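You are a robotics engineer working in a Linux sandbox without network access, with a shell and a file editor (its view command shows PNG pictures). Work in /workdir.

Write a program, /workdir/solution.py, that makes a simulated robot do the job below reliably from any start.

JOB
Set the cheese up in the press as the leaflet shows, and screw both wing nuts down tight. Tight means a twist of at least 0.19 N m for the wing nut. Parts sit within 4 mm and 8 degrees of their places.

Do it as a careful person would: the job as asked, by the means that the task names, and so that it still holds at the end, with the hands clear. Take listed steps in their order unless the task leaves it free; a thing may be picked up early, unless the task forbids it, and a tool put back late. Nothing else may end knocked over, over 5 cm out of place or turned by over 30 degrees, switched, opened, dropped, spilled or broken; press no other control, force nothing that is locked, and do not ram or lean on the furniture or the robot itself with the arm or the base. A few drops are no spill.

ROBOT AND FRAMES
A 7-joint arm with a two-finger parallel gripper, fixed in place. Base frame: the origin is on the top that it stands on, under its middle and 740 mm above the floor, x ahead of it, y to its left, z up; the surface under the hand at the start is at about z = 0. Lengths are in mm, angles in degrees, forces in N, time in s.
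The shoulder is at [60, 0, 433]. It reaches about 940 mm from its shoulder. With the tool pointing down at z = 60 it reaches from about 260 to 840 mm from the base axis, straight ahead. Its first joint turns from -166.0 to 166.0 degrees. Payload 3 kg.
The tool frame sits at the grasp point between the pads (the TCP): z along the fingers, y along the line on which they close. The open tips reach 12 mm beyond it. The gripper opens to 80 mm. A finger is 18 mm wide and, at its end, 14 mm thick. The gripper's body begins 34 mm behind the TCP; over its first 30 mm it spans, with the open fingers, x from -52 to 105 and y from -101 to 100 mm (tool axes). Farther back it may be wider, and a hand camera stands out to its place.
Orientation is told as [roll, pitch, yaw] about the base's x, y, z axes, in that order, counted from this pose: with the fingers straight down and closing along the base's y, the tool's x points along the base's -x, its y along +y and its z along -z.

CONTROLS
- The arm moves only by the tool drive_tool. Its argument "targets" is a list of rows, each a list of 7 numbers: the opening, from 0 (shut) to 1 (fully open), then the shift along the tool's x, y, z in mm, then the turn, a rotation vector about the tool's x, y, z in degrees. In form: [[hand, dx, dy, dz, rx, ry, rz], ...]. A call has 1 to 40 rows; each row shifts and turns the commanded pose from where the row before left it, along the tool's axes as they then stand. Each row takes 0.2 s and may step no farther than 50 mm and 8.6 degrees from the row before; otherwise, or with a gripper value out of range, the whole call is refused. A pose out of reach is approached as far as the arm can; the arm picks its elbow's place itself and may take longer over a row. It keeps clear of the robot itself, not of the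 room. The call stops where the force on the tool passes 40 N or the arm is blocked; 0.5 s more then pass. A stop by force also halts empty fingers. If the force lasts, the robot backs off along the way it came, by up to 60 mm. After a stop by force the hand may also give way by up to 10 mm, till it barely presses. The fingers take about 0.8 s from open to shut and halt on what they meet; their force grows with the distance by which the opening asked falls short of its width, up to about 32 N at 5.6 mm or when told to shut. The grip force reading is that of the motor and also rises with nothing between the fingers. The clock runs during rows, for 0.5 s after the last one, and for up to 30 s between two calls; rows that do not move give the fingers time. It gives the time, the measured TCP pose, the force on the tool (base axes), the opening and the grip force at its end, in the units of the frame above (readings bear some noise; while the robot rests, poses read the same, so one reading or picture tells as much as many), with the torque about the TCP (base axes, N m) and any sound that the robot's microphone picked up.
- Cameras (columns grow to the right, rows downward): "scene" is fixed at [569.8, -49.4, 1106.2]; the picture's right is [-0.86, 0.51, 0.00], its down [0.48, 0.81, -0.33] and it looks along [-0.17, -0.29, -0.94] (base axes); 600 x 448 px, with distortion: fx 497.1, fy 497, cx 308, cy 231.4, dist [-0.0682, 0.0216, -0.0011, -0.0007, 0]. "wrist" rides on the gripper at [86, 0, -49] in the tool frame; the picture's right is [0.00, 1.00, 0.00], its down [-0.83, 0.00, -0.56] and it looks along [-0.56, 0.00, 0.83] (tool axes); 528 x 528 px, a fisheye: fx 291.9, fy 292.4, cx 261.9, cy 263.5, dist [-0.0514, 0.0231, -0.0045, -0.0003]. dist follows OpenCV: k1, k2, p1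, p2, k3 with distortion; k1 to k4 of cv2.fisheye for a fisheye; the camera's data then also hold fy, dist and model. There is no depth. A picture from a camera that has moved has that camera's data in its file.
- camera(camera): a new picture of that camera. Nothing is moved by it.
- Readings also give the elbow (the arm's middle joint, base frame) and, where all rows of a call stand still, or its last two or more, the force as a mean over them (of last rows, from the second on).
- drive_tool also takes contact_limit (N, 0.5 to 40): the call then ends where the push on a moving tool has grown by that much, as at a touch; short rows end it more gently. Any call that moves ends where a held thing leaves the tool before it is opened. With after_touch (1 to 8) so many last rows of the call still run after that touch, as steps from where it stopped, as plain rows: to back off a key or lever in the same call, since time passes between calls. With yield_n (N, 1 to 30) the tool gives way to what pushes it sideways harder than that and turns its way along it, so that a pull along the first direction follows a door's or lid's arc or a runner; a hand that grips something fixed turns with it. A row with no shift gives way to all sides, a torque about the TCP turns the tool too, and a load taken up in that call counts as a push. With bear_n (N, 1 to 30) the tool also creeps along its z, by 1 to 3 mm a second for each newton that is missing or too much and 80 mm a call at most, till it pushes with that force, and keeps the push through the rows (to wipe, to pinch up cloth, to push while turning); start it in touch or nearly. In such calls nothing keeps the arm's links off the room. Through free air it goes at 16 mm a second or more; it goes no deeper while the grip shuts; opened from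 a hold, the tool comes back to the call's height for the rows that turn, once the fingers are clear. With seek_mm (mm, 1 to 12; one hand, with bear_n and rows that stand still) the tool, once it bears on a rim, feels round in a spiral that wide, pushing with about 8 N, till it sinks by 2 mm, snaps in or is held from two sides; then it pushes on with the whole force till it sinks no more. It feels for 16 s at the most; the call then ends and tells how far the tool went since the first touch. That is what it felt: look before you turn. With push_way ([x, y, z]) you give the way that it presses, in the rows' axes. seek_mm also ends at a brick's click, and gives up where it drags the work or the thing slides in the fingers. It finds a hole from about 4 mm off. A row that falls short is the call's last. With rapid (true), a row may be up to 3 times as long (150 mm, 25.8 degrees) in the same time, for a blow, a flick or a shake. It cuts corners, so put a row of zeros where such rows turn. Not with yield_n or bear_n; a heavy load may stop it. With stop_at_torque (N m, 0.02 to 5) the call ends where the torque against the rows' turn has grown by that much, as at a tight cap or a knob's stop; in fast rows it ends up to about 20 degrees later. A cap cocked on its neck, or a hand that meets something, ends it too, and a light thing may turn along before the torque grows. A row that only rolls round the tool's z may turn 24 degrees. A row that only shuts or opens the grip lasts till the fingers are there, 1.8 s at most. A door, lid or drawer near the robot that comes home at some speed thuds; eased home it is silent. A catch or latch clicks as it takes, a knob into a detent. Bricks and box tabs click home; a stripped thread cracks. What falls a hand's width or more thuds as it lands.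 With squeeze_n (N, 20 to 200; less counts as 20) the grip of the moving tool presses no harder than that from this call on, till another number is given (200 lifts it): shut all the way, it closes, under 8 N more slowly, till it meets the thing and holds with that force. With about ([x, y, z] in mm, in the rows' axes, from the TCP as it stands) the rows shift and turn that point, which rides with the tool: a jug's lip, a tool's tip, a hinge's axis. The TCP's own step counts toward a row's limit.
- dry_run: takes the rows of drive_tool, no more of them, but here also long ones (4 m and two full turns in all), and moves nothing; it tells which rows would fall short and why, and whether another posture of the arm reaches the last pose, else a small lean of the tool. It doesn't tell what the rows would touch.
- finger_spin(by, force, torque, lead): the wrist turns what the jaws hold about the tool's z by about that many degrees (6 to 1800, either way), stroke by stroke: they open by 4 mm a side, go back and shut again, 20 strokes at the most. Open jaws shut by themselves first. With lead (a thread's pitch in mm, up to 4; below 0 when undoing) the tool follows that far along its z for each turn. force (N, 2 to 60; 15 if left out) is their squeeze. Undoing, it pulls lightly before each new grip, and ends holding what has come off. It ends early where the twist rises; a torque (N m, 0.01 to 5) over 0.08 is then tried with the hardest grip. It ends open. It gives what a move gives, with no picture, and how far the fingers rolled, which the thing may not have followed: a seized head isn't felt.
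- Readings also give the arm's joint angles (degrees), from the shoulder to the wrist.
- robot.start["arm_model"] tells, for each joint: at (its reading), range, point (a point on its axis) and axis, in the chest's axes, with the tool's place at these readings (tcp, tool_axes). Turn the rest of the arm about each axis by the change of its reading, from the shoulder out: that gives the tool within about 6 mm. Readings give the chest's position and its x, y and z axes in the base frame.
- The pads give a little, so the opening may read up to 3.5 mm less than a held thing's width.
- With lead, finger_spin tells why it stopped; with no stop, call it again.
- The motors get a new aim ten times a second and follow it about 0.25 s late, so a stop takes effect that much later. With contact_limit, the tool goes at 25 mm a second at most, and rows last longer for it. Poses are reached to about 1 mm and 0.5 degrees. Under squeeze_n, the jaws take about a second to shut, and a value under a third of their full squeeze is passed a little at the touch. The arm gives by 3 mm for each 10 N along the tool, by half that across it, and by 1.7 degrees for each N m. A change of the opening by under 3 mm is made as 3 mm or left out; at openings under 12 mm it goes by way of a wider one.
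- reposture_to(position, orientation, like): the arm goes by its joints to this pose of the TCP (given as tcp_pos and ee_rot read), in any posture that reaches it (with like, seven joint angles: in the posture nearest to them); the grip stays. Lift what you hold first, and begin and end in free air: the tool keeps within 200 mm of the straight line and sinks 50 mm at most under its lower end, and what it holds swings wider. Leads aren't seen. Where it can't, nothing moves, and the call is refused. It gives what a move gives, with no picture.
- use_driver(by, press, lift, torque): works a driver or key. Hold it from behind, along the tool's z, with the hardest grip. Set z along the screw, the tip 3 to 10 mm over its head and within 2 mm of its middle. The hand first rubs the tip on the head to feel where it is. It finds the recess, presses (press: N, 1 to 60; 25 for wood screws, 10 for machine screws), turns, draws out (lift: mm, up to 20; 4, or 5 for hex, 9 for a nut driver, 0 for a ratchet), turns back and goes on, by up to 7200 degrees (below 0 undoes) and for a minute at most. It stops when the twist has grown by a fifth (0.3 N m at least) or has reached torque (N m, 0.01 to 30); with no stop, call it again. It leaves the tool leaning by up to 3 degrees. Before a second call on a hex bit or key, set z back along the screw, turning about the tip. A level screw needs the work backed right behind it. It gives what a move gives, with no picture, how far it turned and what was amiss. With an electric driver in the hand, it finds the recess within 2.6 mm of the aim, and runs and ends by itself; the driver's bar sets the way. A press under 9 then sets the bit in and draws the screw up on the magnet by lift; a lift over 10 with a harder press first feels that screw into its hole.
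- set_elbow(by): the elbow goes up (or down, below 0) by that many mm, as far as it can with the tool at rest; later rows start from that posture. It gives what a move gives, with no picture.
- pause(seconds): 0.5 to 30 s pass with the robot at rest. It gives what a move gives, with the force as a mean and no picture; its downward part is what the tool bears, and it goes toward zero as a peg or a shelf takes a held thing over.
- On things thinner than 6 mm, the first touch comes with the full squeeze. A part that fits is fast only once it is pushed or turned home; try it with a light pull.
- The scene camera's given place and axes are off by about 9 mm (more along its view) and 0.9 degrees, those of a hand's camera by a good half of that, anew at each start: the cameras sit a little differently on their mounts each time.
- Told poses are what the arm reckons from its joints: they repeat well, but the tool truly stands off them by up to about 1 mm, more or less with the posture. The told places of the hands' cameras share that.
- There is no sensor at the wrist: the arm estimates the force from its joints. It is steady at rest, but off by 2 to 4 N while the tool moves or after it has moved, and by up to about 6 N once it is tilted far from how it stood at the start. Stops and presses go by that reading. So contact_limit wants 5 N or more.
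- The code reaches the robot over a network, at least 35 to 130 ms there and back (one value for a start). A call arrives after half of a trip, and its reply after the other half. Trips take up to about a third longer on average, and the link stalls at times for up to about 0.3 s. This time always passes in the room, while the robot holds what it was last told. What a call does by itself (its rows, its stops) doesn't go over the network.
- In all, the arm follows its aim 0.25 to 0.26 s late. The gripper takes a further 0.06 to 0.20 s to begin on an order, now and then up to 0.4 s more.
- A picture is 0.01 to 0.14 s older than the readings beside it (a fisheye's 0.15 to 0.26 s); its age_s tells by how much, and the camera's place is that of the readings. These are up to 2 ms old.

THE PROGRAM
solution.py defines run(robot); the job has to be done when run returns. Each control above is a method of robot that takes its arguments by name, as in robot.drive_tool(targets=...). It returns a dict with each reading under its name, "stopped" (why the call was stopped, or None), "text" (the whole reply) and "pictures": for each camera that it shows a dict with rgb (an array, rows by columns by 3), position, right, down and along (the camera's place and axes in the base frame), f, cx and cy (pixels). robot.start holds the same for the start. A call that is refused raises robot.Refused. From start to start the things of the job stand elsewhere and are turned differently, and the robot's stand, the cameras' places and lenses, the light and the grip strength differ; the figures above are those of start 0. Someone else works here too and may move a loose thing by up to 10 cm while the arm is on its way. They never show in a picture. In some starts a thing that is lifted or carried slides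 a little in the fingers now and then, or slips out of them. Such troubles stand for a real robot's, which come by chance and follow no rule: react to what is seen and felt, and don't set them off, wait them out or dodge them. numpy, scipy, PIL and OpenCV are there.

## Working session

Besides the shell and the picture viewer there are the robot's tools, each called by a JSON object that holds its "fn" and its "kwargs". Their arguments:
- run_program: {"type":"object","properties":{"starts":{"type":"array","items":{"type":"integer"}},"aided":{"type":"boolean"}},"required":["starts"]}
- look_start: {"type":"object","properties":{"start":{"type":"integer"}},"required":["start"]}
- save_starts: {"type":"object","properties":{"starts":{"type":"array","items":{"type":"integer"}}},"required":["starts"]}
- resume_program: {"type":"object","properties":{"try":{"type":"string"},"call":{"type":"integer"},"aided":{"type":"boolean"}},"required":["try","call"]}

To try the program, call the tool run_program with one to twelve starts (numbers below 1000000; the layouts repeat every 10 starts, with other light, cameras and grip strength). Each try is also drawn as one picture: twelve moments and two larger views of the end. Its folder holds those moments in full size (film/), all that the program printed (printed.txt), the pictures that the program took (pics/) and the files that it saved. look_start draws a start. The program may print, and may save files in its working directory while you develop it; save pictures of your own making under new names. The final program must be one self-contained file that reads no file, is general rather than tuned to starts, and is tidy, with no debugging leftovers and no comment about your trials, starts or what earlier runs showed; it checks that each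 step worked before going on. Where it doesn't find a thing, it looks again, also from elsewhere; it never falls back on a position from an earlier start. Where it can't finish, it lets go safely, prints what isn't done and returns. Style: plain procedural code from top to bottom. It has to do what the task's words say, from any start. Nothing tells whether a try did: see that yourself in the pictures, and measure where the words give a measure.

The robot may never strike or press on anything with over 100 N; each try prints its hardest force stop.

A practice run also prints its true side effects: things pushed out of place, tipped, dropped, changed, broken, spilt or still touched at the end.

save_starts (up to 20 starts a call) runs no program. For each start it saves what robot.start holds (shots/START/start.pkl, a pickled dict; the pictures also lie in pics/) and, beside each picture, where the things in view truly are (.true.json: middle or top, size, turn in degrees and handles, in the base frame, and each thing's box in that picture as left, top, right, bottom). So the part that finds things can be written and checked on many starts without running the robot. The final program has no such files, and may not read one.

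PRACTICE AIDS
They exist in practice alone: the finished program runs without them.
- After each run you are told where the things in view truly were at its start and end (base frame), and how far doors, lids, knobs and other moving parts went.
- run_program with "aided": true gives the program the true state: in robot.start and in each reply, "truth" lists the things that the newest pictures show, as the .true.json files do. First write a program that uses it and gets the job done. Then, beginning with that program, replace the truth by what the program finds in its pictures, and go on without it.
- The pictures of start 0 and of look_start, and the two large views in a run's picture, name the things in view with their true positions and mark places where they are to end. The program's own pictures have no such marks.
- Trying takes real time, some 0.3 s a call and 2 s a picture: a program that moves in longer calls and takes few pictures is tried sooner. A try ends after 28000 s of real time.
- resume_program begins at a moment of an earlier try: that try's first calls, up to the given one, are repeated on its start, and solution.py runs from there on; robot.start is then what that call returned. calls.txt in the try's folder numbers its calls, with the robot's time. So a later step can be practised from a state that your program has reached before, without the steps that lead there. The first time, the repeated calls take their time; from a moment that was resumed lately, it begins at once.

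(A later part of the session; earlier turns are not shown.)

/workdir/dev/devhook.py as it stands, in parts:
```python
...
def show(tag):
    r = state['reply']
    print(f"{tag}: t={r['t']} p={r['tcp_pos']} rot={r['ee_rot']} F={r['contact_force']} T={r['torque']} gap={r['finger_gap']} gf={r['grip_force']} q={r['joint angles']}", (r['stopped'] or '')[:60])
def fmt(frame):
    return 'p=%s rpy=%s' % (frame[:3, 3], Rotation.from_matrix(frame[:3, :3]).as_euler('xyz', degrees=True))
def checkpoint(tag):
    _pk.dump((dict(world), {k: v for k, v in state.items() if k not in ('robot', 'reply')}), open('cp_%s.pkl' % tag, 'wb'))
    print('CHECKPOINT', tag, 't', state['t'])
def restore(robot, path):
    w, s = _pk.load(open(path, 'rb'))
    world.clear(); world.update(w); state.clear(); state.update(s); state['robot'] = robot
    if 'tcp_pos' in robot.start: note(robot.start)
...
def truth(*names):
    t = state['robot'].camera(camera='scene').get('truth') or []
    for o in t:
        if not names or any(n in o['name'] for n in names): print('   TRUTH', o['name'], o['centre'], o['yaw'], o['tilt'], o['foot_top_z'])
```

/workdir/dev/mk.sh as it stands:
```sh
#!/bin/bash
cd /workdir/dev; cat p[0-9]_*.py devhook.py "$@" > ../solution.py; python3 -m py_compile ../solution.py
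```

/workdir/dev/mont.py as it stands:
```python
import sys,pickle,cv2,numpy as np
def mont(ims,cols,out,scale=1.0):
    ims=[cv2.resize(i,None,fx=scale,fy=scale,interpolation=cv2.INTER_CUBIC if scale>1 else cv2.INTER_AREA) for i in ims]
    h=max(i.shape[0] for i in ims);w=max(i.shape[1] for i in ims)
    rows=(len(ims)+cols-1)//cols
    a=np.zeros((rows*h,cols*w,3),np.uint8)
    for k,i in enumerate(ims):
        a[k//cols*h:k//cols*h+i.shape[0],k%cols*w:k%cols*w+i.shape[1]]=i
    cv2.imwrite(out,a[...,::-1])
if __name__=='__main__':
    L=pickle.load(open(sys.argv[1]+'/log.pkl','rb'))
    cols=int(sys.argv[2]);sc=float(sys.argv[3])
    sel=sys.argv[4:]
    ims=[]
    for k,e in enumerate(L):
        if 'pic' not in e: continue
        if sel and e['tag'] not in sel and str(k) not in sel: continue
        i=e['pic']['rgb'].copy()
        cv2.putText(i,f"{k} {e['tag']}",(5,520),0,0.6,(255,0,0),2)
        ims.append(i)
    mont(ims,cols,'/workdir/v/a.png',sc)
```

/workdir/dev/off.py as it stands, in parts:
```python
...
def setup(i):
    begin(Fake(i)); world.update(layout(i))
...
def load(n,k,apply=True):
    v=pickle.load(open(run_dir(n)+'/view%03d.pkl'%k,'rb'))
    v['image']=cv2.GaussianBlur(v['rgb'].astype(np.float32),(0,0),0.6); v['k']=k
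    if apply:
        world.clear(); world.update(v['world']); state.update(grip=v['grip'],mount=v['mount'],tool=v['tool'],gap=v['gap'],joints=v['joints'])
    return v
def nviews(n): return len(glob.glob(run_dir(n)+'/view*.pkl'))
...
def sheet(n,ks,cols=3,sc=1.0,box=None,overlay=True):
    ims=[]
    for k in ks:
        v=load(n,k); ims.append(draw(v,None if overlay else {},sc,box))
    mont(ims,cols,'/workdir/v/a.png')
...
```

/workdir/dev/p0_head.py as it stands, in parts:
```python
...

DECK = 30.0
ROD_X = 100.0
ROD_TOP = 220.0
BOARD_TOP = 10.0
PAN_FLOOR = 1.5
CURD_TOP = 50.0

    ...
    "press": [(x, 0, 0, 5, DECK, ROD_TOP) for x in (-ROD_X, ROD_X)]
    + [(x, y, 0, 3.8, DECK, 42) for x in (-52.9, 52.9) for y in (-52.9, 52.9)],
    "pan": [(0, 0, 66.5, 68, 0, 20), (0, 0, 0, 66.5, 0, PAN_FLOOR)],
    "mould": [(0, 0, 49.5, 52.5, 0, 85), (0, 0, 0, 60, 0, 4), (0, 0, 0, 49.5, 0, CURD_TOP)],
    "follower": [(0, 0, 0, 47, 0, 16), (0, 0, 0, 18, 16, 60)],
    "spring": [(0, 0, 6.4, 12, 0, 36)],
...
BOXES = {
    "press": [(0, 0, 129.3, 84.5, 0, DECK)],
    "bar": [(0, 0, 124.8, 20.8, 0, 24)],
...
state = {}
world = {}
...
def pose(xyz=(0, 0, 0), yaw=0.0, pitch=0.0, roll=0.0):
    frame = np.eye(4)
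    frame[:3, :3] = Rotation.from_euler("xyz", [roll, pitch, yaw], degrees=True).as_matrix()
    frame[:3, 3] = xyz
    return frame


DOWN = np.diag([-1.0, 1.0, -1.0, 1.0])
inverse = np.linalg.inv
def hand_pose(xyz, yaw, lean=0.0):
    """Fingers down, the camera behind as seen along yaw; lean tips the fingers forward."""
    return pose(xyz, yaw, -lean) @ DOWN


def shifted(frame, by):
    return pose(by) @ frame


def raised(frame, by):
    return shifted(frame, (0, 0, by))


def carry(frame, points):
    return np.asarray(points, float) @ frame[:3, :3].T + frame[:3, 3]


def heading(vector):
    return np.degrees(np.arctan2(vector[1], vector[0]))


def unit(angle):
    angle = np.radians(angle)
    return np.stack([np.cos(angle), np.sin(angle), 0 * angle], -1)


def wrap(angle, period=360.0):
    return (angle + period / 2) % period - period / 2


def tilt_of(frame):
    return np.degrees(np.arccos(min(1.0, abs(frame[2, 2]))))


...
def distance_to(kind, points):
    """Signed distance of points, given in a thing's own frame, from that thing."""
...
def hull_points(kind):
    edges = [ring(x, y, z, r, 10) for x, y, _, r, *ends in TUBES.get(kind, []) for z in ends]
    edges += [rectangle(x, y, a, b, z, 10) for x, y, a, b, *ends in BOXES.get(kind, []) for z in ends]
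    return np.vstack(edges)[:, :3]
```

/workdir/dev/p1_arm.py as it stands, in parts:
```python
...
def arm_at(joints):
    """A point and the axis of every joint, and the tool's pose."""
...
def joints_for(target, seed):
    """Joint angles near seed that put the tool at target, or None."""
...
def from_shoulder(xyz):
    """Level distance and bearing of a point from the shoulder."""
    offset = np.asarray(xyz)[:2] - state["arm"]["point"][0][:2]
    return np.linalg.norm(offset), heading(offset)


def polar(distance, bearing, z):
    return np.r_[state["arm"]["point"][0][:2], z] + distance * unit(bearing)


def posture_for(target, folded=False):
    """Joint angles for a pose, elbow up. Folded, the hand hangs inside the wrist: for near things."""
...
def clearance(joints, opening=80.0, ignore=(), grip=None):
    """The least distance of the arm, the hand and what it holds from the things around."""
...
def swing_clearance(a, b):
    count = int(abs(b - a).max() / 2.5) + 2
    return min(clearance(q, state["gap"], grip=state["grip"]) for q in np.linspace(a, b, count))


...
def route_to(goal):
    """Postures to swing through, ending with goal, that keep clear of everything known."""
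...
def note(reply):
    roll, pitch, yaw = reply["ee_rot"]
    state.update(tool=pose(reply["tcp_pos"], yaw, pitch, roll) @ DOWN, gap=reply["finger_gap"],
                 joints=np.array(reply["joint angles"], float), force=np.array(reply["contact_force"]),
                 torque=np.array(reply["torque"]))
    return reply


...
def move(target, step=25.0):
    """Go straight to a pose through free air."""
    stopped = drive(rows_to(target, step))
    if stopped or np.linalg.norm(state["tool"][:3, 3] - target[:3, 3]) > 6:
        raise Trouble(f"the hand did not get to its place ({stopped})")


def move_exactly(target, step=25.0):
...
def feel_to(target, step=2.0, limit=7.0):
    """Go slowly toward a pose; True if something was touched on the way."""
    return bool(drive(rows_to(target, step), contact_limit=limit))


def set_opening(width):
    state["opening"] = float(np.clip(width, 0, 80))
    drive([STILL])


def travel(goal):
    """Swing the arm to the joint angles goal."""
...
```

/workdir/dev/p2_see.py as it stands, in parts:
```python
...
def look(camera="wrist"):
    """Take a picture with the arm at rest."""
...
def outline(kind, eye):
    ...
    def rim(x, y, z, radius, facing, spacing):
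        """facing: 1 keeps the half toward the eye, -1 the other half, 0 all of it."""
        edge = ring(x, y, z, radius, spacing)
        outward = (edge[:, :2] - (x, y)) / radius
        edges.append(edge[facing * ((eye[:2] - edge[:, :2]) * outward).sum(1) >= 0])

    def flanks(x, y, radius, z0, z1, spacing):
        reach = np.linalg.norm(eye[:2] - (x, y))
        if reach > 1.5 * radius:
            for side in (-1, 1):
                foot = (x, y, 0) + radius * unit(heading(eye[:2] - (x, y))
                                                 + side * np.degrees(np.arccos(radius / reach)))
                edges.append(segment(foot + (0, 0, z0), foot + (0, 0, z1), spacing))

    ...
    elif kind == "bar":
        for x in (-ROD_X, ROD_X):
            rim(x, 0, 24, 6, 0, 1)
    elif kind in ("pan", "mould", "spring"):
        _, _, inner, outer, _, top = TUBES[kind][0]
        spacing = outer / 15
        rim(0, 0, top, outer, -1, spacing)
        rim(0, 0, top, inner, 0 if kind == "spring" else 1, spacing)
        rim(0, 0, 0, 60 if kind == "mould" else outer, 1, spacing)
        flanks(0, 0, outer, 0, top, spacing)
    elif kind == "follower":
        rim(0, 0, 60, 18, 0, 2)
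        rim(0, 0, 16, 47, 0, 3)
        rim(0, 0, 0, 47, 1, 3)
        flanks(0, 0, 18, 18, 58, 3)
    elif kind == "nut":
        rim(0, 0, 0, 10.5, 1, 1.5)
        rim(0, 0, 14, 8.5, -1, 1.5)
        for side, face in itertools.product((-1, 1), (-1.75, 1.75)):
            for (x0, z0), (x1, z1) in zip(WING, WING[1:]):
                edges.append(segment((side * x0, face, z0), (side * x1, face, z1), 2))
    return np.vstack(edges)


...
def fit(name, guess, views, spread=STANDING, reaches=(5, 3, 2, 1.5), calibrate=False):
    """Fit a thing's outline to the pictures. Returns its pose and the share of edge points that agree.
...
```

```bash
cd /workdir/dev; python3 - <<'E'
import re
s=open('p0_head.py').read()
s=s.replace("DECK = 30.0","DECK = 32.0").replace("PAN_FLOOR = 1.5","PAN_FLOOR = 4.0").replace("CURD_TOP = 50.0","CURD_TOP = 49.0")
s=s.replace("(x, y, 0, 3.8, DECK, 42)","(x, y, 0, 3.8, DECK, 44)").replace("(0, 0, 49.5, 52.5, 0, 85)","(0, 0, 49.5, 52.7, 0, 85)")
s=s.replace('"press": [(0, 0, 129.3, 84.5, 0, DECK)]','"press": [(0, 0, 129.3, 84.5, 0, DECK - 1)]')
s=s.replace('"follower": [(0, 0, 0, 47, 0, 16), (0, 0, 0, 18, 16, 60)]','"follower": [(0, 0, 0, 46.6, 0, 16), (0, 0, 0, 18.5, 16, 60)]')
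open('p0_head.py','w').write(s)
s=open('p2_see.py').read()
s=s.replace('''        rim(0, 0, 60, 18, 0, 2)
        rim(0, 0, 16, 47, 0, 3)
        rim(0, 0, 0, 47, 1, 3)
        flanks(0, 0, 18, 18, 58, 3)
''','''        rim(0, 0, 61, 18.7, 0, 2)
        rim(0, 0, 16, 46.6, 0, 3)
        rim(0, 0, 16, 18.5, 1, 2)
        flanks(0, 0, 18.5, 18, 58, 3)
''').replace('60 if kind == "mould"','59.5 if kind == "mould"')
open('p2_see.py','w').write(s)
E
cat > e4.py <<'E'

def run(robot):
    restore(robot, '/workdir/runs/006_start7/cp_foll.pkl')
    print(state['arm']['range'])
    c = world['press'][:3, 3]; ax = from_shoulder(c)[1] + wrap(heading(world['press'][:3, 0]) - from_shoulder(c)[1], 180)
    world['pan'] = pose([543, -76, 32]); world['mould'] = pose([542.5, -77, 36])
    name = 'follower'
    world[name], s = fit(name, world[name], [look()]); print(name, fmt(world[name]), s)
    p = world[name][:3, 3]; d, b = from_shoulder(p)
    G = hand_pose(p + [0, 0, 48], b, 31) @ pose([0, 0, -4])
    set_opening(62)
    travel(posture_for(raised(G, 60))); move_exactly(raised(G, 35)); show('above'); v = look()
    f, s = fit(name, world[name], [v]); print(name, fmt(f), s)
    move(G, 10); show('at'); set_opening(0); show('shut')
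    state['grip'] = (name, inverse(state['tool']) @ world.pop(name))
    move(raised(G, 30), 10); show('lifted')
    v = look(); f, s = fit(name, v['tool'] @ state['grip'][1], [v], (5, 5, 5, 5, 5, 0)); print('in hand', fmt(f), s, 'expected', fmt(v['tool'] @ state['grip'][1]))
    truth('follower')
    G = shifted(G, -(d - 740) * unit(b))
    move(raised(G, 15)); show('near')
    print(feel_to(raised(G, -5), 1.5)); show('down')
    set_opening(62)
    world[name] = pose(polar(740, b, 0)); state['grip'] = None
    move(raised(G, 45), 10)
    p = world[name][:3, 3]
    G = hand_pose(p + [0, 0, 48], b)
    travel(posture_for(raised(G, 70))); v = look()
    world[name], s = fit(name, world[name], [v]); print(name, fmt(world[name]), s)
    truth('follower')
    p = world[name][:3, 3]
    G = hand_pose(p + [0, 0, 48], b)
    move_exactly(raised(G, 30)); move(G, 10); set_opening(0); show('shut')
    state['grip'] = (name, inverse(state['tool']) @ world.pop(name))
    move(raised(G, 60), 10); show('lifted')
    v = look(); f, s = fit(name, v['tool'] @ state['grip'][1], [v], (5, 5, 5, 5, 5, 0)); print('in hand', fmt(f), s, 'expected', fmt(v['tool'] @ state['grip'][1]))
    G = hand_pose(world['mould'][:3, 3] + [0, 0, CURD_TOP + 48], ax + 45)
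    print('clear', clearance(posture_for(G), 52, ignore=['mould']))
    travel(posture_for(raised(G, 65))); move_exactly(raised(G, 45)); show('over'); v = look()
    f, s = fit(name, v['tool'] @ state['grip'][1], [v], (5, 5, 5, 5, 5, 0)); print('in hand', fmt(f), s, 'expected', fmt(v['tool'] @ state['grip'][1]))
    f, s = fit('mould', world['mould'], [v], (5, 5, 0, 0, 0, 0)); print('mould', fmt(f), s)
    truth('follower', 'mould')
    print(feel_to(raised(G, -6), 2)); show('down')
    set_opening(52); show('open')
    world[name] = raised(world['mould'], CURD_TOP); state['grip'] = None
    move(raised(G, 60), 15); set_opening(80)
    travel(posture_for(hand_pose([c[0], c[1], 255], ax + 90)))
    v = look(); f, s = fit(name, world[name], [v], (5, 5, 5, 0, 0, 0)); print('placed', fmt(f), s)
    truth('follower', 'mould', 'pan', 'base')
    checkpoint('follower')
E
./mk.sh e4.py
```

```text
(no output)
```

{"fn": "resume_program", "kwargs": {"try": "006_start7", "call": 86, "aided": true}}

```text
start 7: the program ran to its end; ended at 172 s after 50 calls; force stops 0; side effects: none; picture: runs/007_start7/film.png
truly, at the start (base frame, mm): press base middle [541.0, -78.0, 110.0], turned -178.0 degrees; whey pan middle [813.0, -90.0, 10.0], turned 159.0 degrees; cheese mould middle [683.0, 132.0, 43.0], turned -170.0 degrees; wooden follower middle [899.0, 144.0, 30.0], turned 180.0 degrees; press bar middle [249.0, -173.0, 12.0], turned -177.0 degrees; press spring middle [387.0, 94.0, 28.0], turned -180.0 degrees; press spring middle [307.0, 94.0, 28.0], turned -180.0 degrees; wing nut middle [392.0, 159.0, 24.0], turned -180.0 degrees; wing nut middle [302.0, 159.0, 24.0], turned -180.0 degrees; peg board middle [347.0, 124.0, 10.0], turned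 -180.0 degrees
truly, at the end (base frame, mm): press base middle [541.0, -78.0, 110.0], turned -178.0 degrees; whey pan middle [543.0, -76.0, 42.0], turned 149.0 degrees; cheese mould middle [542.0, -77.0, 78.0], turned 161.0 degrees; wooden follower middle [543.0, -76.0, 118.0], turned -142.0 degrees; press bar middle [249.0, -173.0, 12.0], turned -177.0 degrees; press spring middle [387.0, 94.0, 28.0], turned -180.0 degrees; press spring middle [307.0, 94.0, 28.0], turned -180.0 degrees; wing nut middle [392.0, 159.0, 24.0], turned -180.0 degrees; wing nut middle [302.0, 159.0, 24.0], turned -180.0 degrees; peg board middle [347.0, 124.0, 10.0], turned -180.0 degrees; leaflet middle [815.0, -314.0, 133.0], turned -179.0 degrees
, -2.2] T=[0.03, -0.21, 0.21] gap=37.2 gf=40.0 q=[10.1, 79.5, -0.5, 52.6, 0.5, 17.1, 0.0] 
in hand p=[898.12 143.95  29.19] rpy=[  0.15   0.   176.62] 0.7364864864864865 expected p=[898.59 143.25  30.4 ] rpy=[  0.     0.   176.62]
   TRUTH wooden follower [900.0, 144.0, 60.0] 180.0 0 [30.0, 90.0]
near: t=128.8 p=[787.0, 124.7, 67.0] rot=[0.4, -30.9, 9.5] F=[0.7, -2.2, -0.5] T=[0.12, 0.03, 0.02] gap=37.2 gf=40.0 q=[9.4, 61.5, 0.5, 93.2, 0.5, -5.6, -0.6] 
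False
down: t=132.2 p=[789.3, 124.8, 50.7] rot=[-0.2, -30.9, 9.7] F=[-0.3, -0.4, 5.4] T=[-0.2, 0.04, 0.15] gap=37.2 gf=39.9 q=[10.2, 64.3, -0.4, 90.6, 0.7, -5.8, -0.3] 
follower p=[792.25 125.84   0.  ] rpy=[ 0.    0.   -0.61] 0.9308510638297872
   TRUTH wooden follower [793.0, 126.0, 30.0] 180.0 0 [0.0, 60.0]
shut: t=145.9 p=[792.1, 126.2, 48.5] rot=[0.2, -0.2, 9.6] F=[1.4, -0.6, -0.8] T=[0.09, -0.11, -0.01] gap=37.2 gf=40.2 q=[9.8, 69.1, -0.1, 65.9, 0.4, 44.8, -0.1] 
lifted: t=147.9 p=[791.9, 126.1, 108.3] rot=[0.2, 0.2, 10.1] F=[1.5, 0.3, -1.6] T=[-0.06, 0.02, -0.22] gap=37.2 gf=40.3 q=[9.8, 61.1, 0.0, 71.3, 0.3, 47.8, -0.5] 
in hand p=[791.23 125.89  58.54] rpy=[-0.74  1.25 -0.11] 0.6794871794871795 expected p=[791.82 125.48  59.2 ] rpy=[-0.07  0.39 -0.11]
clear 34.503712610364275
over: t=157.8 p=[542.0, -76.7, 177.9] rot=[0.0, -0.2, 47.3] F=[1.7, -1.8, -2.4] T=[0.13, 0.12, -0.02] gap=37.2 gf=40.1 q=[-9.5, 18.0, 0.5, 139.4, 0.0, 22.4, -56.4] 
in hand p=[542.01 -77.47 128.8 ] rpy=[-0.86  0.7  37.08] 0.6392405063291139 expected p=[542.63 -77.17 129.4 ] rpy=[-0.3  -0.05 37.09]
mould p=[542.29 -77.49  36.  ] rpy=[0. 0. 0.] 0.5869565217391305
   TRUTH cheese mould [542.0, -77.0, 78.0] 161.0 0 [36.0, 121.0]
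   TRUTH wooden follower [542.0, -76.0, 160.0] -142.0 0 [129.0, 190.0]
True
down: t=164.6 p=[542.2, -77.3, 136.4] rot=[0.0, 0.0, 47.3] F=[0.7, -1.8, -0.4] T=[0.02, -0.1, 0.01] gap=37.2 gf=39.3 q=[-9.5, 24.8, 0.3, 137.9, -0.4, 17.3, -56.2] stopped in row 23: the force on the tool changed by as much 
open: t=165.6 p=[542.2, -77.3, 136.3] rot=[0.0, 0.0, 47.3] F=[0.6, -1.7, -0.5] T=[-0.03, -0.1, 0.01] gap=52.3 gf=0.1 q=[-9.5, 24.8, 0.3, 137.9, -0.4, 17.3, -56.2] 
placed p=[543.71 -77.81  88.18] rpy=[0. 0. 0.] 0.7403314917127072
   TRUTH press base [541.0, -78.0, 110.0] -178.0 0 [0.0, 220.0]
   TRUTH whey pan [543.0, -76.0, 42.0] 149.0 0 [32.0, 52.0]
   TRUTH cheese mould [542.0, -77.0, 78.0] 161.0 0 [36.0, 121.0]
   TRUTH wooden follower [543.0, -76.0, 118.0] -142.0 0 [88.0, 148.0]
CHECKPOINT follower t 171.3
```

```bash
cd /workdir/dev; head -20 ../runs/007_start7/printed.txt; tail -3 ../runs/007_start7/calls.txt; python3 - <<'E'
from off import *
for i in range(10):
    setup(i)
    B=world['bar']; d,b=from_shoulder(B[:3,3]); 
    print(i,'bar d %.0f b %.0f rel %.0f'%(d,b,wrap(heading(B[:3,0])-b,180)), 'stand dist %.0f'%distance_to('stand',carry(B,hull_points('bar'))*[1,1,0]+[0,0,80]).min(), end=' ')
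    for side in (1,-1):
        x=side*B[:3,0]
        G=hand_pose(B[:3,3]+38*x+[0,0,19],heading(-x))
        for folded in (False,True):
            q=posture_for(G,folded)
            if q is not None: print('\n    out' if np.dot(x,unit(b))>0 else '\n    in ',folded,q,'%.0f'%clearance(q,60,ignore=['bar']),end='')
    print()
E
```

```text
[[-164.  164.]
 [ -99.   99.]
 [-164.  164.]
 [   6.  174.]
 [-164.  164.]
 [ -33.  179.]
 [-209.  119.]]
follower p=[898.19 143.55   0.  ] rpy=[  0.     0.   176.62] 0.979381443298969
above: t=120.0 p=[897.0, 143.3, 87.3] rot=[0.4, -31.5, 9.4] F=[-0.1, -0.7, -0.8] T=[0.1, -0.02, 0.11] gap=61.9 gf=0.0 q=[9.7, 78.6, 0.1, 53.6, 0.7, 16.3, -0.5] 
follower p=[895.78 143.6    0.  ] rpy=[  0.     0.   177.34] 0.4973544973544973
at: t=122.8 p=[895.3, 143.5, 50.5] rot=[-0.2, -30.9, 9.8] F=[1.6, -1.9, 0.6] T=[0.22, 0.19, 0.21] gap=61.9 gf=0.0 q=[10.0, 86.4, -0.5, 44.2, 0.5, 18.5, 0.1] 
shut: t=124.3 p=[895.4, 143.5, 50.7] rot=[-0.2, -30.9, 9.8] F=[1.4, -2.0, 0.8] T=[0.22, 0.19, 0.2] gap=37.2 gf=39.9 q=[10.0, 86.4, -0.6, 44.2, 0.5, 18.5, 0.0] 
lifted: t=125.8 p=[895.7, 143.2, 80.8] rot=[-0.2, -30.9, 9.8] F=[-0.6, -0.6, -2.2] T=[0.03, -0.21, 0.21] gap=37.2 gf=40.0 q=[10.1, 79.5, -0.5, 52.6, 0.5, 17.1, 0.0] 
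in hand p=[898.12 143.95  29.19] rpy=[  0.15   0.   176.62] 0.7364864864864865 expected p=[898.59 143.25  30.4 ] rpy=[  0.     0.   176.62]
   TRUTH wooden follower [900.0, 144.0, 60.0] 180.0 0 [30.0, 90.0]
near: t=128.8 p=[787.0, 124.7, 67.0] rot=[0.4, -30.9, 9.5] F=[0.7, -2.2, -0.5] T=[0.12, 0.03, 0.02] gap=37.2 gf=40.0 q=[9.4, 61.5, 0.5, 93.2, 0.5, -5.6, -0.6] 
False
down: t=132.2 p=[789.3, 124.8, 50.7] rot=[-0.2, -30.9, 9.7] F=[-0.3, -0.4, 5.4] T=[-0.2, 0.04, 0.15] gap=37.2 gf=39.9 q=[10.2, 64.3, -0.4, 90.6, 0.7, -5.8, -0.3] 
follower p=[792.25 125.84   0.  ] rpy=[ 0.    0.   -0.61] 0.9308510638297872
   TRUTH wooden follower [793.0, 126.0, 30.0] 180.0 0 [0.0, 60.0]
134 171.3 s pause
135 171.4 s camera
136 171.6 s camera
0 bar d 272 b -91 rel 60 stand dist 65 
    in  False [-98.69  44.12   0.   164.57  -0.   -28.68 -67.69] 15
    in  True [ -82.76   41.58   -4.18  142.96  148.      5.25 -203.  ] 30
    out False [-90.66  42.37   8.08 159.71  14.37 -22.42 113.  ] 52
    out True [-77.57  42.95   1.04 135.81 150.61  -1.43 -16.42] 52
1 bar d 244 b -82 rel 46 stand dist 26 
    in  True [ -71.67   41.1    -5.72  147.6   156.16    9.33 -196.43] -0
    out False [ -66.84   43.88  -11.38  162.06  -17.86  -26.49 -203.  ] 8
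    out True [-65.66  42.13  -1.21 139.4  151.88   1.72  -2.45] 35
2 bar d 231 b -45 rel 34 stand dist -9 
    in  True [ -31.29   41.08   -6.89  150.3   157.82   12.04 -183.76] -12
    out False [ -36.6    43.72   -4.24  163.64   -6.38  -27.42 -203.  ] 7
    out True [-28.53  41.9   -2.07 140.78 152.5    2.99   8.4 ] 52
3 bar d 217 b -59 rel -13 stand dist -15 
    in  True [ -33.99   41.25   -8.12  153.17  159.     15.1  -127.78] -37
    out False [ -60.86   44.21    0.    164.69    0.    -28.89 -168.86] -4
    out True [-48.18  41.66  -2.87 142.17 153.16   4.25  48.46] 41
4 bar d 276 b -84 rel 49 stand dist 60 
    in  False [-90.31  44.33  -0.   164.94   0.   -29.27 -55.31] 13
    in  True [ -77.34   41.59   -3.06  142.52  153.32    4.54 -198.02] 33
    out False [ -70.12   42.47  -11.75  157.99  -22.22  -21.31 -203.  ] 39
    out True [-72.49  43.38   2.04 134.2  150.19  -2.82  -6.22] 39
5 bar d 243 b -49 rel 54 stand dist 40 
    in  True [ -39.03   41.16   -6.02  147.23  154.15    9.13 -203.  ] -15
    out False [-53.4   44.46  13.2  162.37  20.24 -27.53 113.  ] 31
    out True [-31.66  42.    -1.64 140.11 152.18   2.36 -10.08] 49
6 bar d 234 b -48 rel 30 stand dist -10 
    in  True [ -34.63   41.07   -6.73  149.93  157.58   11.67 -179.72] -14
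    out False [ -42.42   43.3    -2.2   163.1    -3.37  -26.42 -203.  ] 8
    out True [-33.38  42.04  -1.56 139.96 152.13   2.24  11.31] 52
7 bar d 256 b -42 rel 45 stand dist 29 
    in  True [ -33.49   41.24   -4.82  145.73  155.07    7.56 -195.38] 17
    out False [ -28.79   43.11  -10.81  160.51  -18.21  -24.19 -203.  ] 30
    out True [-28.52  42.61   0.11 137.27 151.08  -0.15  -2.5 ] 41
8 bar d 210 b -28 rel 18 stand dist -15 
    in  True [  -7.68   41.36   -8.7   154.14  159.     16.19 -163.99] -37
    out False [ -24.87   44.81    0.01  165.56   -0.    -30.36 -194.85] 19
    out True [-11.12  41.46  -3.58 143.42 153.79   5.37  22.32] 52
9 bar d 236 b -45 rel 35 stand dist -3 
    in  True [ -32.04   41.09   -6.55  149.43  157.28   11.19 -184.66] -6
    out False [ -36.18   43.4    -4.84  162.95   -7.48  -26.45 -203.  ] 12
    out True [-29.32  42.06  -1.54 139.89 152.11   2.2    7.41] 52
```

```bash
cd /workdir/dev; sed -i 's/CURD_TOP = 49.0/CURD_TOP = 52.0/' p0_head.py; cat > e5.py <<'E'

def run(robot):
    restore(robot, '/workdir/runs/007_start7/cp_follower.pkl')
    c = world['press'][:3, 3]; ax = from_shoulder(c)[1] + wrap(heading(world['press'][:3, 0]) - from_shoulder(c)[1], 180)
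    world['follower'] = pose([543, -76.5, 88])
    name = 'bar'
    def grasp():
        B = world['bar']; d, b = from_shoulder(B[:3, 3])
        x = B[:3, 0] * np.sign(B[:3, 0] @ unit(b))
        return hand_pose(B[:3, 3] + 38 * x + [0, 0, 19], heading(-x))
    G = grasp()
    travel(posture_for(raised(G, 130), True)); show('look'); v = look()
    world[name], s = fit(name, world[name], [v]); print(name, fmt(world[name]), s)
    G = grasp()
    set_opening(62)
    move_exactly(raised(G, 35)); show('above'); v = look()
    f, s = fit(name, world[name], [v]); print(name, fmt(f), s)
    move_exactly(G, 10); show('at'); set_opening(0); show('shut')
    state['grip'] = (name, inverse(state['tool']) @ world.pop(name))
    move(raised(G, 25), 10); show('lifted')
    v = look(); f, s = fit(name, v['tool'] @ state['grip'][1], [v], (3, 1, 2, 1, 3, 1)); print('in hand', fmt(f), s, 'expected', fmt(v['tool'] @ state['grip'][1]))
    truth('bar')
    G = hand_pose(c - 38 * unit(ax) + [0, 0, ROD_TOP + 19], ax)
    A = shifted(raised(G, 20), 40 * unit(ax + 90))
    print([q for q in route_to(posture_for(A))])
    travel(posture_for(A)); move_exactly(A); show('beside'); v = look()
    f, s = fit(name, v['tool'] @ state['grip'][1], [v], (3, 1, 2, 1, 3, 1)); print('in hand', fmt(f), s, 'expected', fmt(v['tool'] @ state['grip'][1]))
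    state['grip'] = (name, inverse(v['tool']) @ f)
    f, s = fit('press', world['press'], [v]); print('press', fmt(f), s, 'was', fmt(world['press']))
    truth('bar', 'base')
    checkpoint('beside')
    B = pose(c + [0, 0, ROD_TOP], ax + wrap(heading((state['tool'] @ state['grip'][1])[:3, 0]) - ax + 90, 360) // 180 * 180)
    G = B @ inverse(state['grip'][1]); print('G', fmt(G))
    move_exactly(raised(G, 15)); move_exactly(raised(G, 5)); show('over'); look()
    truth('bar')
    print(feel_to(raised(G, -15), 1)); show('down1'); look()
    truth('bar', 'base')
    if state['tool'][2, 3] < G[2, 3] - 10:
        print(feel_to(raised(G, -78), 3, 9)); show('down2'); look()
        truth('bar', 'base')
        if state['tool'][2, 3] < G[2, 3] - 69:
            set_opening(56); show('open')
            world[name] = raised(B, -72); state['grip'] = None
            move(raised(G, 10), 15); set_opening(80)
            travel(posture_for(hand_pose([c[0], c[1], 270], ax + 90)))
            v = look(); f, s = fit(name, world[name], [v], (2, 2, 5, 3, 3, 1)); print('placed', fmt(f), s)
            truth('follower', 'mould', 'pan', 'base', 'bar')
            checkpoint('bar')
E
./mk.sh e5.py
```

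```text
(no output)
```

{"fn": "resume_program", "kwargs": {"try": "007_start7", "call": 136, "aided": true}}

```text
start 7: the program crashed; ended at 194 s after 20 calls; force stops 0; side effects: cp bar is still touched; picture: runs/008_start7/film.png
truly, at the start (base frame, mm): press base middle [541.0, -78.0, 110.0], turned -178.0 degrees; whey pan middle [813.0, -90.0, 10.0], turned 159.0 degrees; cheese mould middle [683.0, 132.0, 43.0], turned -170.0 degrees; wooden follower middle [899.0, 144.0, 30.0], turned 180.0 degrees; press bar middle [249.0, -173.0, 12.0], turned -177.0 degrees; press spring middle [387.0, 94.0, 28.0], turned -180.0 degrees; press spring middle [307.0, 94.0, 28.0], turned -180.0 degrees; wing nut middle [392.0, 159.0, 24.0], turned -180.0 degrees; wing nut middle [302.0, 159.0, 24.0], turned -180.0 degrees; peg board middle [347.0, 124.0, 10.0], turned -180.0 degrees
truly, at the end (base frame, mm): press base middle [541.0, -78.0, 110.0], turned -178.0 degrees; whey pan middle [543.0, -76.0, 42.0], turned 149.0 degrees; cheese mould middle [542.0, -77.0, 78.0], turned 161.0 degrees; wooden follower middle [543.0, -76.0, 118.0], turned -142.0 degrees; press bar middle [249.0, -173.0, 37.0], turned -177.0 degrees; press spring middle [387.0, 94.0, 28.0], turned -180.0 degrees; press spring middle [307.0, 94.0, 28.0], turned -180.0 degrees; wing nut middle [392.0, 159.0, 24.0], turned -180.0 degrees; wing nut middle [302.0, 159.0, 24.0], turned -180.0 degrees; small farm cheese middle [150.0, -360.0, 22.0], turned 180.0 degrees; peg board middle [347.0, 124.0, 10.0], turned -180.0 degrees; small farm cheese middle [20.0, -330.0, 22.0], turned 180.0 degrees
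look: t=176.1 p=[287.0, -171.4, 149.0] rot=[0.2, -0.2, -176.9] F=[0.6, -1.4, -0.2] T=[0.07, -0.06, 0.19] gap=79.9 gf=0.1 q=[-50.7, 20.4, 20.7, 145.6, 153.7, -16.9, -9.0] 
bar p=[ 249.35 -173.23    0.  ] rpy=[   0.      0.   -177.31] 0.9849624060150376
above: t=183.2 p=[287.0, -171.4, 53.7] rot=[0.0, 0.2, -177.1] F=[2.9, -2.4, -0.6] T=[0.15, 0.13, -0.07] gap=61.9 gf=0.1 q=[-29.9, 35.8, 3.1, 141.9, 142.5, -2.7, 7.1] 
bar p=[ 249.72 -173.64    0.  ] rpy=[   0.      0.   -177.32] 0.8383458646616542
at: t=189.0 p=[286.9, -171.9, 19.3] rot=[0.2, 0.2, -177.4] F=[-0.3, -2.5, 1.5] T=[0.2, -0.07, 0.21] gap=61.9 gf=0.1 q=[-24.7, 42.1, -1.5, 138.8, 144.0, 1.6, 7.5] 
shut: t=190.7 p=[286.9, -171.9, 19.2] rot=[0.2, 0.2, -177.4] F=[0.0, -2.0, 0.8] T=[0.05, -0.17, 0.25] gap=41.8 gf=40.1 q=[-24.6, 42.1, -1.6, 138.8, 144.0, 1.6, 7.5] 
lifted: t=191.9 p=[287.3, -171.7, 44.2] rot=[-0.1, -0.1, -177.3] F=[1.3, 0.0, -2.3] T=[-0.12, 0.02, 0.16] gap=41.8 gf=39.6 q=[-28.6, 37.6, 2.1, 141.0, 141.7, -2.0, 8.6] 
in hand p=[ 250.2  -174.32   25.3 ] rpy=[   1.44   -0.42 -177.39] 0.8540145985401459 expected p=[ 249.75 -173.2    25.4 ] rpy=[  -0.3    -0.3  -177.21]
   TRUTH press bar [249.0, -173.0, 37.0] -177.0 0 [25.0, 50.0]
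[array([-37.07, -36.8 ,   0.  , 166.79,  -0.  ,  50.01,   8.6 ]), array([ -5.14,   0.2 ,  -0.  , 147.99,  -0.  ,  31.82,  -7.33])]
Traceback (most recent call last):
  File "solution.py", line 665, in run
    travel(posture_for(A)); move_exactly(A); show('beside'); v = look()
    ~~~~~~^^^^^^^^^^^^^^^^
  File "solution.py", line 362, in travel
    reply = note(state["robot"].reposture_to(position=tool[:3, 3].tolist(), orientation=angles.tolist(),
                 ~~~~~~~~~~~~~~~~~~~~~~~~~~~^^^^^^^^^^^^^^^^^^^^^^^^^^^^^^^^^^^^^^^^^^^^^^^^^^^^^^^^^^^^
Refused: it found no way there; nothing moved
```

```bash
cd /workdir/dev; cat ../runs/008*/printed.txt; tail -1 ../runs/008*/calls.txt; python3 -c "
from off import *
sheet(8,range(min(9,nviews(8))),3,0.9)"
```

```text
look: t=176.1 p=[287.0, -171.4, 149.0] rot=[0.2, -0.2, -176.9] F=[0.6, -1.4, -0.2] T=[0.07, -0.06, 0.19] gap=79.9 gf=0.1 q=[-50.7, 20.4, 20.7, 145.6, 153.7, -16.9, -9.0] 
bar p=[ 249.35 -173.23    0.  ] rpy=[   0.      0.   -177.31] 0.9849624060150376
above: t=183.2 p=[287.0, -171.4, 53.7] rot=[0.0, 0.2, -177.1] F=[2.9, -2.4, -0.6] T=[0.15, 0.13, -0.07] gap=61.9 gf=0.1 q=[-29.9, 35.8, 3.1, 141.9, 142.5, -2.7, 7.1] 
bar p=[ 249.72 -173.64    0.  ] rpy=[   0.      0.   -177.32] 0.8383458646616542
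at: t=189.0 p=[286.9, -171.9, 19.3] rot=[0.2, 0.2, -177.4] F=[-0.3, -2.5, 1.5] T=[0.2, -0.07, 0.21] gap=61.9 gf=0.1 q=[-24.7, 42.1, -1.5, 138.8, 144.0, 1.6, 7.5] 
shut: t=190.7 p=[286.9, -171.9, 19.2] rot=[0.2, 0.2, -177.4] F=[0.0, -2.0, 0.8] T=[0.05, -0.17, 0.25] gap=41.8 gf=40.1 q=[-24.6, 42.1, -1.6, 138.8, 144.0, 1.6, 7.5] 
lifted: t=191.9 p=[287.3, -171.7, 44.2] rot=[-0.1, -0.1, -177.3] F=[1.3, 0.0, -2.3] T=[-0.12, 0.02, 0.16] gap=41.8 gf=39.6 q=[-28.6, 37.6, 2.1, 141.0, 141.7, -2.0, 8.6] 
in hand p=[ 250.2  -174.32   25.3 ] rpy=[   1.44   -0.42 -177.39] 0.8540145985401459 expected p=[ 249.75 -173.2    25.4 ] rpy=[  -0.3    -0.3  -177.21]
   TRUTH press bar [249.0, -173.0, 37.0] -177.0 0 [25.0, 50.0]
[array([-37.07, -36.8 ,   0.  , 166.79,  -0.  ,  50.01,   8.6 ]), array([ -5.14,   0.2 ,  -0.  , 147.99,  -0.  ,  31.82,  -7.33])]
Traceback (most recent call last):
  File "solution.py", line 665, in run
    travel(posture_for(A)); move_exactly(A); show('beside'); v = look()
    ~~~~~~^^^^^^^^^^^^^^^^
  File "solution.py", line 362, in travel
    reply = note(state["robot"].reposture_to(position=tool[:3, 3].tolist(), orientation=angles.tolist(),
                 ~~~~~~~~~~~~~~~~~~~~~~~~~~~^^^^^^^^^^^^^^^^^^^^^^^^^^^^^^^^^^^^^^^^^^^^^^^^^^^^^^^^^^^^
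Refused: it found no way there; nothing moved
155 193.5 s camera
```

View /workdir/v/a.png

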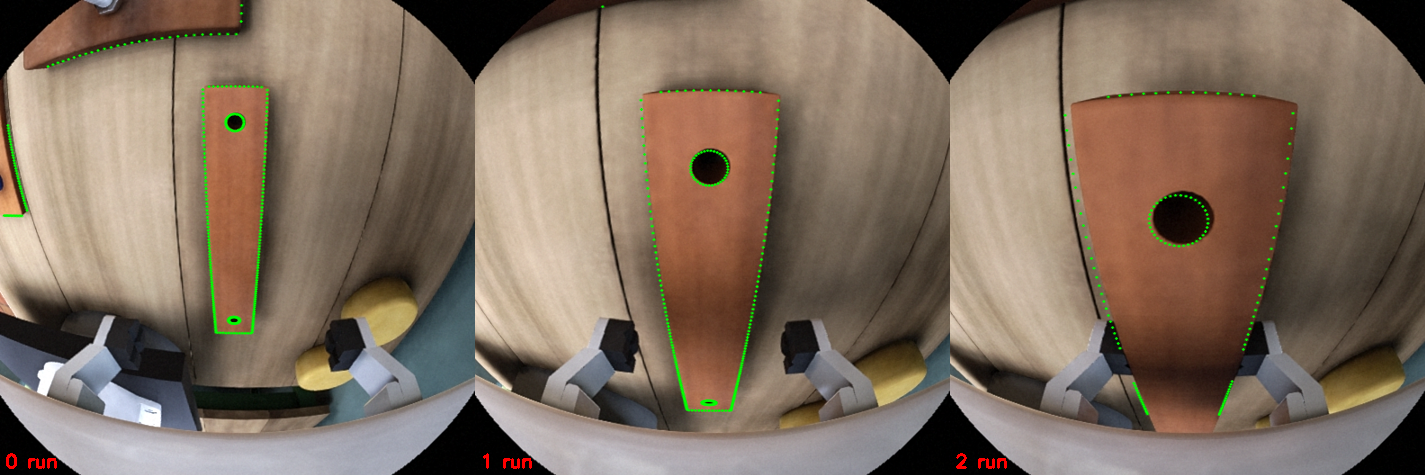

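```bash
cd /workdir/dev; python3 - <<'E'
from off import *
setup(7); v=load(8,2)
a=np.array([-28.6, 37.6, 2.1, 141.0, 141.7, -2.0, 8.6]); b=np.array([-37.07, -36.8 ,   0.  , 166.79,  -0.  ,  50.01,   8.6 ])
for t in np.linspace(0,1,11):
    q=a+t*(b-a); P,A,T=arm_at(q)
    load_=carry(T@state['grip'][1],hull_points('bar'))
    r=np.hypot(load_[:,0]-60,load_[:,1]); i=r.argmin()
    print('%.1f'%t,T[:3,3],'d %.0f'%from_shoulder(T[:3,3])[0],'tilt %.0f'%tilt_of(T),'bar nearest r %.0f z %.0f'%(r[i],load_[i,2]), 'clr %.0f'%clearance(q,42,grip=state['grip']))
E
grep -n "reposture" ../runs/003_start9/printed.txt | head; grep -n "travel\|flip" e2.py e1.py | head -20
```

```text
0.0 [ 287.32 -171.98   44.54] d 285 tilt 0 bar nearest r 173 z 26 clr 25
0.1 [ 327.3  -202.77   75.88] d 336 tilt 9 bar nearest r 252 z 57 clr 33
0.2 [ 363.86 -222.03  113.44] d 376 tilt 17 bar nearest r 325 z 79 clr 52
0.3 [ 393.27 -229.99  154.63] d 405 tilt 23 bar nearest r 378 z 135 clr 65
0.4 [ 412.75 -228.16  196.25] d 420 tilt 27 bar nearest r 397 z 207 clr 57
0.5 [ 420.7  -219.21  235.15] d 422 tilt 28 bar nearest r 382 z 256 clr 47
0.6 [ 416.77 -206.6   268.83] d 412 tilt 27 bar nearest r 357 z 284 clr 63
0.7 [ 401.74 -194.09  295.92] d 393 tilt 24 bar nearest r 324 z 306 clr 88
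0.8 [ 377.29 -185.2   316.46] d 367 tilt 18 bar nearest r 288 z 324 clr 115
0.9 [ 345.6  -182.69  331.94] d 339 tilt 10 bar nearest r 253 z 337 clr 146
1.0 [ 308.98 -188.01  345.  ] d 312 tilt 0 bar nearest r 223 z 350 clr 138
e2.py:30:        show('flip', r); print(r['text'])
e2.py:33:    show('s', still()); snap('flip')
```

```bash
cd /workdir/dev; cat > e6.py <<'E'

def attempt(q):
    tool = arm_at(q)[2]
    angles = Rotation.from_matrix((tool @ DOWN)[:3, :3]).as_euler("xyz", degrees=True)
    try:
        r = note(state["robot"].reposture_to(position=tool[:3, 3].tolist(), orientation=angles.tolist(), like=q.tolist()))
        print('   ok', q, '->', state['joints'], r['stopped'], r['t'])
        return True
    except state['robot'].Refused as e:
        print('   refused', q, e)
        return False

def run(robot):
    restore(robot, '/workdir/runs/007_start7/cp_follower.pkl')
    v = _pk.load(open('/workdir/runs/008_start7/view002.pkl', 'rb'))
    world.clear(); world.update(v['world']); state.update(grip=v['grip'], opening=0.0, joints=v['joints'], tool=v['tool'], gap=v['gap'])
    home = state['joints'].copy(); b = -37
    for reach, height, j7 in ((312, 345, 8), (290, 430, 8), (312, 345, 90), (312, 345, -90), (330, 300, 8), (340, 345, 8), (340, 430, 8), (380, 345, 8), (380, 430, 8), (420, 345, 8), (330, 260, -90), (330, 260, 90)):
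        q = joints_for(hand_pose(polar(reach, b, height), b - j7), np.array([b, 0, 0, 160, 0, 30, j7]))
        s = swing_clearance(state['joints'], q)
        print(reach, height, j7, 'clear %.0f' % s)
        if s > 12 and attempt(q):
            if not attempt(home):
                return
E
./mk.sh e6.py
```

```text
(no output)
```

{"fn": "resume_program", "kwargs": {"try": "008_start7", "call": 155, "aided": true}}

```text
start 7: the program ran to its end; ended at 196 s after 12 calls; force stops 0; side effects: cp bar is still touched; picture: runs/009_start7/film.png
truly, at the start (base frame, mm): press base middle [541.0, -78.0, 110.0], turned -178.0 degrees; whey pan middle [813.0, -90.0, 10.0], turned 159.0 degrees; cheese mould middle [683.0, 132.0, 43.0], turned -170.0 degrees; wooden follower middle [899.0, 144.0, 30.0], turned 180.0 degrees; press bar middle [249.0, -173.0, 12.0], turned -177.0 degrees; press spring middle [387.0, 94.0, 28.0], turned -180.0 degrees; press spring middle [307.0, 94.0, 28.0], turned -180.0 degrees; wing nut middle [392.0, 159.0, 24.0], turned -180.0 degrees; wing nut middle [302.0, 159.0, 24.0], turned -180.0 degrees; peg board middle [347.0, 124.0, 10.0], turned -180.0 degrees
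truly, at the end (base frame, mm): press base middle [541.0, -78.0, 110.0], turned -178.0 degrees; whey pan middle [543.0, -76.0, 42.0], turned 149.0 degrees; cheese mould middle [542.0, -77.0, 78.0], turned 161.0 degrees; wooden follower middle [543.0, -76.0, 118.0], turned -142.0 degrees; press bar middle [249.0, -173.0, 37.0], turned -177.0 degrees; press spring middle [387.0, 94.0, 28.0], turned -180.0 degrees; press spring middle [307.0, 94.0, 28.0], turned -180.0 degrees; wing nut middle [392.0, 159.0, 24.0], turned -180.0 degrees; wing nut middle [302.0, 159.0, 24.0], turned -180.0 degrees; small farm cheese middle [150.0, -360.0, 22.0], turned 180.0 degrees; peg board middle [347.0, 124.0, 10.0], turned -180.0 degrees; small farm cheese middle [20.0, -330.0, 22.0], turned 180.0 degrees
312 345 8 clear 25
   refused [-37.01 -36.8    0.   166.79  -0.    50.01   8.  ] it found no way there; nothing moved
290 430 8 clear 24
   refused [-37.01 -49.2    0.   160.86  -0.    68.35   8.  ] it found no way there; nothing moved
312 345 90 clear 25
   refused [-37.02 -36.81   0.   166.79  -0.    50.02  90.  ] it found no way there; nothing moved
312 345 -90 clear 25
   refused [-37.01 -36.8    0.   166.79  -0.    50.02 -89.99] it found no way there; nothing moved
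330 300 8 clear 25
   refused [-37.01 -25.91   0.   166.89  -0.    39.02   8.  ] it found no way there; nothing moved
340 345 8 clear 25
   refused [-37.01 -30.39   0.   162.35  -0.    48.04   8.  ] it found no way there; nothing moved
340 430 8 clear 22
   refused [-37.01 -37.85   0.   154.16  -0.    63.69   8.  ] it found no way there; nothing moved
380 345 8 clear 24
   refused [-37.01 -22.22   0.   155.78  -0.    46.44   8.  ] it found no way there; nothing moved
380 430 8 clear 21
   refused [-37.01 -29.64   0.   148.27  -0.    61.38   8.  ] it found no way there; nothing moved
420 345 8 clear 22
   refused [-37.01 -14.87   0.   148.92  -0.    45.95   8.  ] it found no way there; nothing moved
330 260 -90 clear 22
   refused [-37.01 -18.26   0.   168.42  -0.    29.84 -89.99] it found no way there; nothing moved
330 260 90 clear 25
   refused [-37.02 -18.26   0.   168.42  -0.    29.84  90.  ] it found no way there; nothing moved
```

```bash
cd /workdir/dev; python3 - <<'E'
s=open('e6.py').read()
i=s.index("    home = ")
s=s[:i]+'''    b = -37
    T0 = state['tool'].copy()
    for up, out in ((0, 0), (30, 20), (70, 20), (120, 0), (160, -30)):
        T = shifted(raised(T0, up), out * unit(b))
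        if up: move(T)
        show('at %d %d' % (up, out))
        home = state['joints'].copy()
        print(' small'); 
        if attempt(home + [4, -2, 0, 0, 0, 0, 0]): attempt(home)
        for reach, height, j7 in ((312, 345, 8), (340, 345, 8), (380, 430, 8), (330, 260, -90), (330, 120, -60)):
            q = joints_for(hand_pose(polar(reach, b, height), b - j7), np.array([b, 0, 0, 160, 0, 30, j7]))
            if q is None: continue
            s = swing_clearance(state['joints'], q)
            print(' ', reach, height, j7, 'clear %.0f' % s, 'tilt %.0f' % max(tilt_of(arm_at(x)[2]) for x in np.linspace(home, q, 20)))
            if s > 12 and attempt(q):
                if not attempt(home):
                    return
'''
open('e6.py','w').write(s)
E
./mk.sh e6.py
```

```text
(no output)
```

{"fn": "resume_program", "kwargs": {"try": "008_start7", "call": 155, "aided": true}}

```text
start 7: the program ran to its end; ended at 220 s after 40 calls; force stops 0; side effects: cp bar is still touched; picture: runs/010_start7/film.png
truly, at the start (base frame, mm): press base middle [541.0, -78.0, 110.0], turned -178.0 degrees; whey pan middle [813.0, -90.0, 10.0], turned 159.0 degrees; cheese mould middle [683.0, 132.0, 43.0], turned -170.0 degrees; wooden follower middle [899.0, 144.0, 30.0], turned 180.0 degrees; press bar middle [249.0, -173.0, 12.0], turned -177.0 degrees; press spring middle [387.0, 94.0, 28.0], turned -180.0 degrees; press spring middle [307.0, 94.0, 28.0], turned -180.0 degrees; wing nut middle [392.0, 159.0, 24.0], turned -180.0 degrees; wing nut middle [302.0, 159.0, 24.0], turned -180.0 degrees; peg board middle [347.0, 124.0, 10.0], turned -180.0 degrees
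truly, at the end (base frame, mm): press base middle [541.0, -78.0, 110.0], turned -178.0 degrees; whey pan middle [543.0, -76.0, 42.0], turned 149.0 degrees; cheese mould middle [542.0, -77.0, 78.0], turned 161.0 degrees; wooden follower middle [543.0, -76.0, 118.0], turned -142.0 degrees; press bar middle [226.0, -156.0, 198.0], turned -177.0 degrees; press spring middle [387.0, 94.0, 28.0], turned -180.0 degrees; press spring middle [307.0, 94.0, 28.0], turned -180.0 degrees; wing nut middle [392.0, 159.0, 24.0], turned -180.0 degrees; wing nut middle [302.0, 159.0, 24.0], turned -180.0 degrees; small farm cheese middle [150.0, -364.0, 22.0], turned 179.0 degrees; small farm cheese middle [20.0, -330.0, 22.0], turned 180.0 degrees; peg board middle [347.0, 124.0, 10.0], turned -180.0 degrees
ay there; nothing moved
  380 430 8 clear 42 tilt 33
   refused [-37.01 -29.64   0.   148.27  -0.    61.38   8.  ] it found no way there; nothing moved
  330 260 -90 clear 22 tilt 18
   refused [-37.01 -18.26   0.   168.42  -0.    29.84 -89.99] it found no way there; nothing moved
  330 120 -60 clear 35 tilt 8
   refused [-36.99  16.44  -0.01 164.91   0.    -1.35 -59.99] it found no way there; nothing moved
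at 120 0: t=213.1 p=[286.7, -171.9, 164.0] rot=[-0.1, -0.3, -177.2] F=[1.9, -0.1, -1.6] T=[-0.05, -0.13, 0.2] gap=41.8 gf=40.3 q=[-66.0, 20.1, 38.1, 147.4, 143.1, -20.7, 2.7] 
 small
   ok [-62.   18.1  38.1 147.4 143.1 -20.7   2.7] -> [-63.1  18.3  39.3 147.5 142.2 -21.    3.5] None 214.1
   ok [-66.   20.1  38.1 147.4 143.1 -20.7   2.7] -> [-66.4  20.   38.3 147.5 143.1 -20.4   2.6] None 215.0
  312 345 8 clear 54 tilt 28
   refused [-37.01 -36.8    0.   166.79  -0.    50.01   8.  ] it found no way there; nothing moved
  340 345 8 clear 54 tilt 28
   refused [-37.01 -30.39   0.   162.35  -0.    48.04   8.  ] it found no way there; nothing moved
  380 430 8 clear 54 tilt 34
   refused [-37.01 -29.64   0.   148.27  -0.    61.38   8.  ] it found no way there; nothing moved
  330 260 -90 clear 22 tilt 20
   refused [-37.01 -18.26   0.   168.42  -0.    29.84 -89.99] it found no way there; nothing moved
  330 120 -60 clear 35 tilt 11
   refused [-36.99  16.44  -0.01 164.91   0.    -1.35 -59.99] it found no way there; nothing moved
at 160 -30: t=216.9 p=[264.1, -154.0, 204.3] rot=[-0.1, -0.4, -177.2] F=[0.7, -0.3, -3.6] T=[0.1, -0.04, 0.17] gap=41.8 gf=40.1 q=[-82.3, 11.0, 52.2, 151.6, 157.4, -23.6, -12.5] 
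 small
   ok [-78.3   9.   52.2 151.6 157.4 -23.6 -12.5] -> [-80.2   9.3  53.8 151.6 157.1 -23.6 -12.5] None 217.8
   ok [-82.3  11.   52.2 151.6 157.4 -23.6 -12.5] -> [-82.2  11.   52.1 151.5 157.5 -23.5 -12.5] None 218.7
  312 345 8 clear 39 tilt 30
   refused [-37.01 -36.8    0.   166.79  -0.    50.01   8.  ] it found no way there; nothing moved
  340 345 8 clear 39 tilt 30
   refused [-37.01 -30.39   0.   162.35  -0.    48.04   8.  ] it found no way there; nothing moved
  380 430 8 clear 39 tilt 37
   refused [-37.01 -29.64   0.   148.27  -0.    61.38   8.  ] it found no way there; nothing moved
  330 260 -90 clear 22 tilt 23
   refused [-37.01 -18.26   0.   168.42  -0.    29.84 -89.99] it found no way there; nothing moved
  330 120 -60 clear 35 tilt 13
   refused [-36.99  16.44  -0.01 164.91   0.    -1.35 -59.99] it found no way there; nothing moved
```

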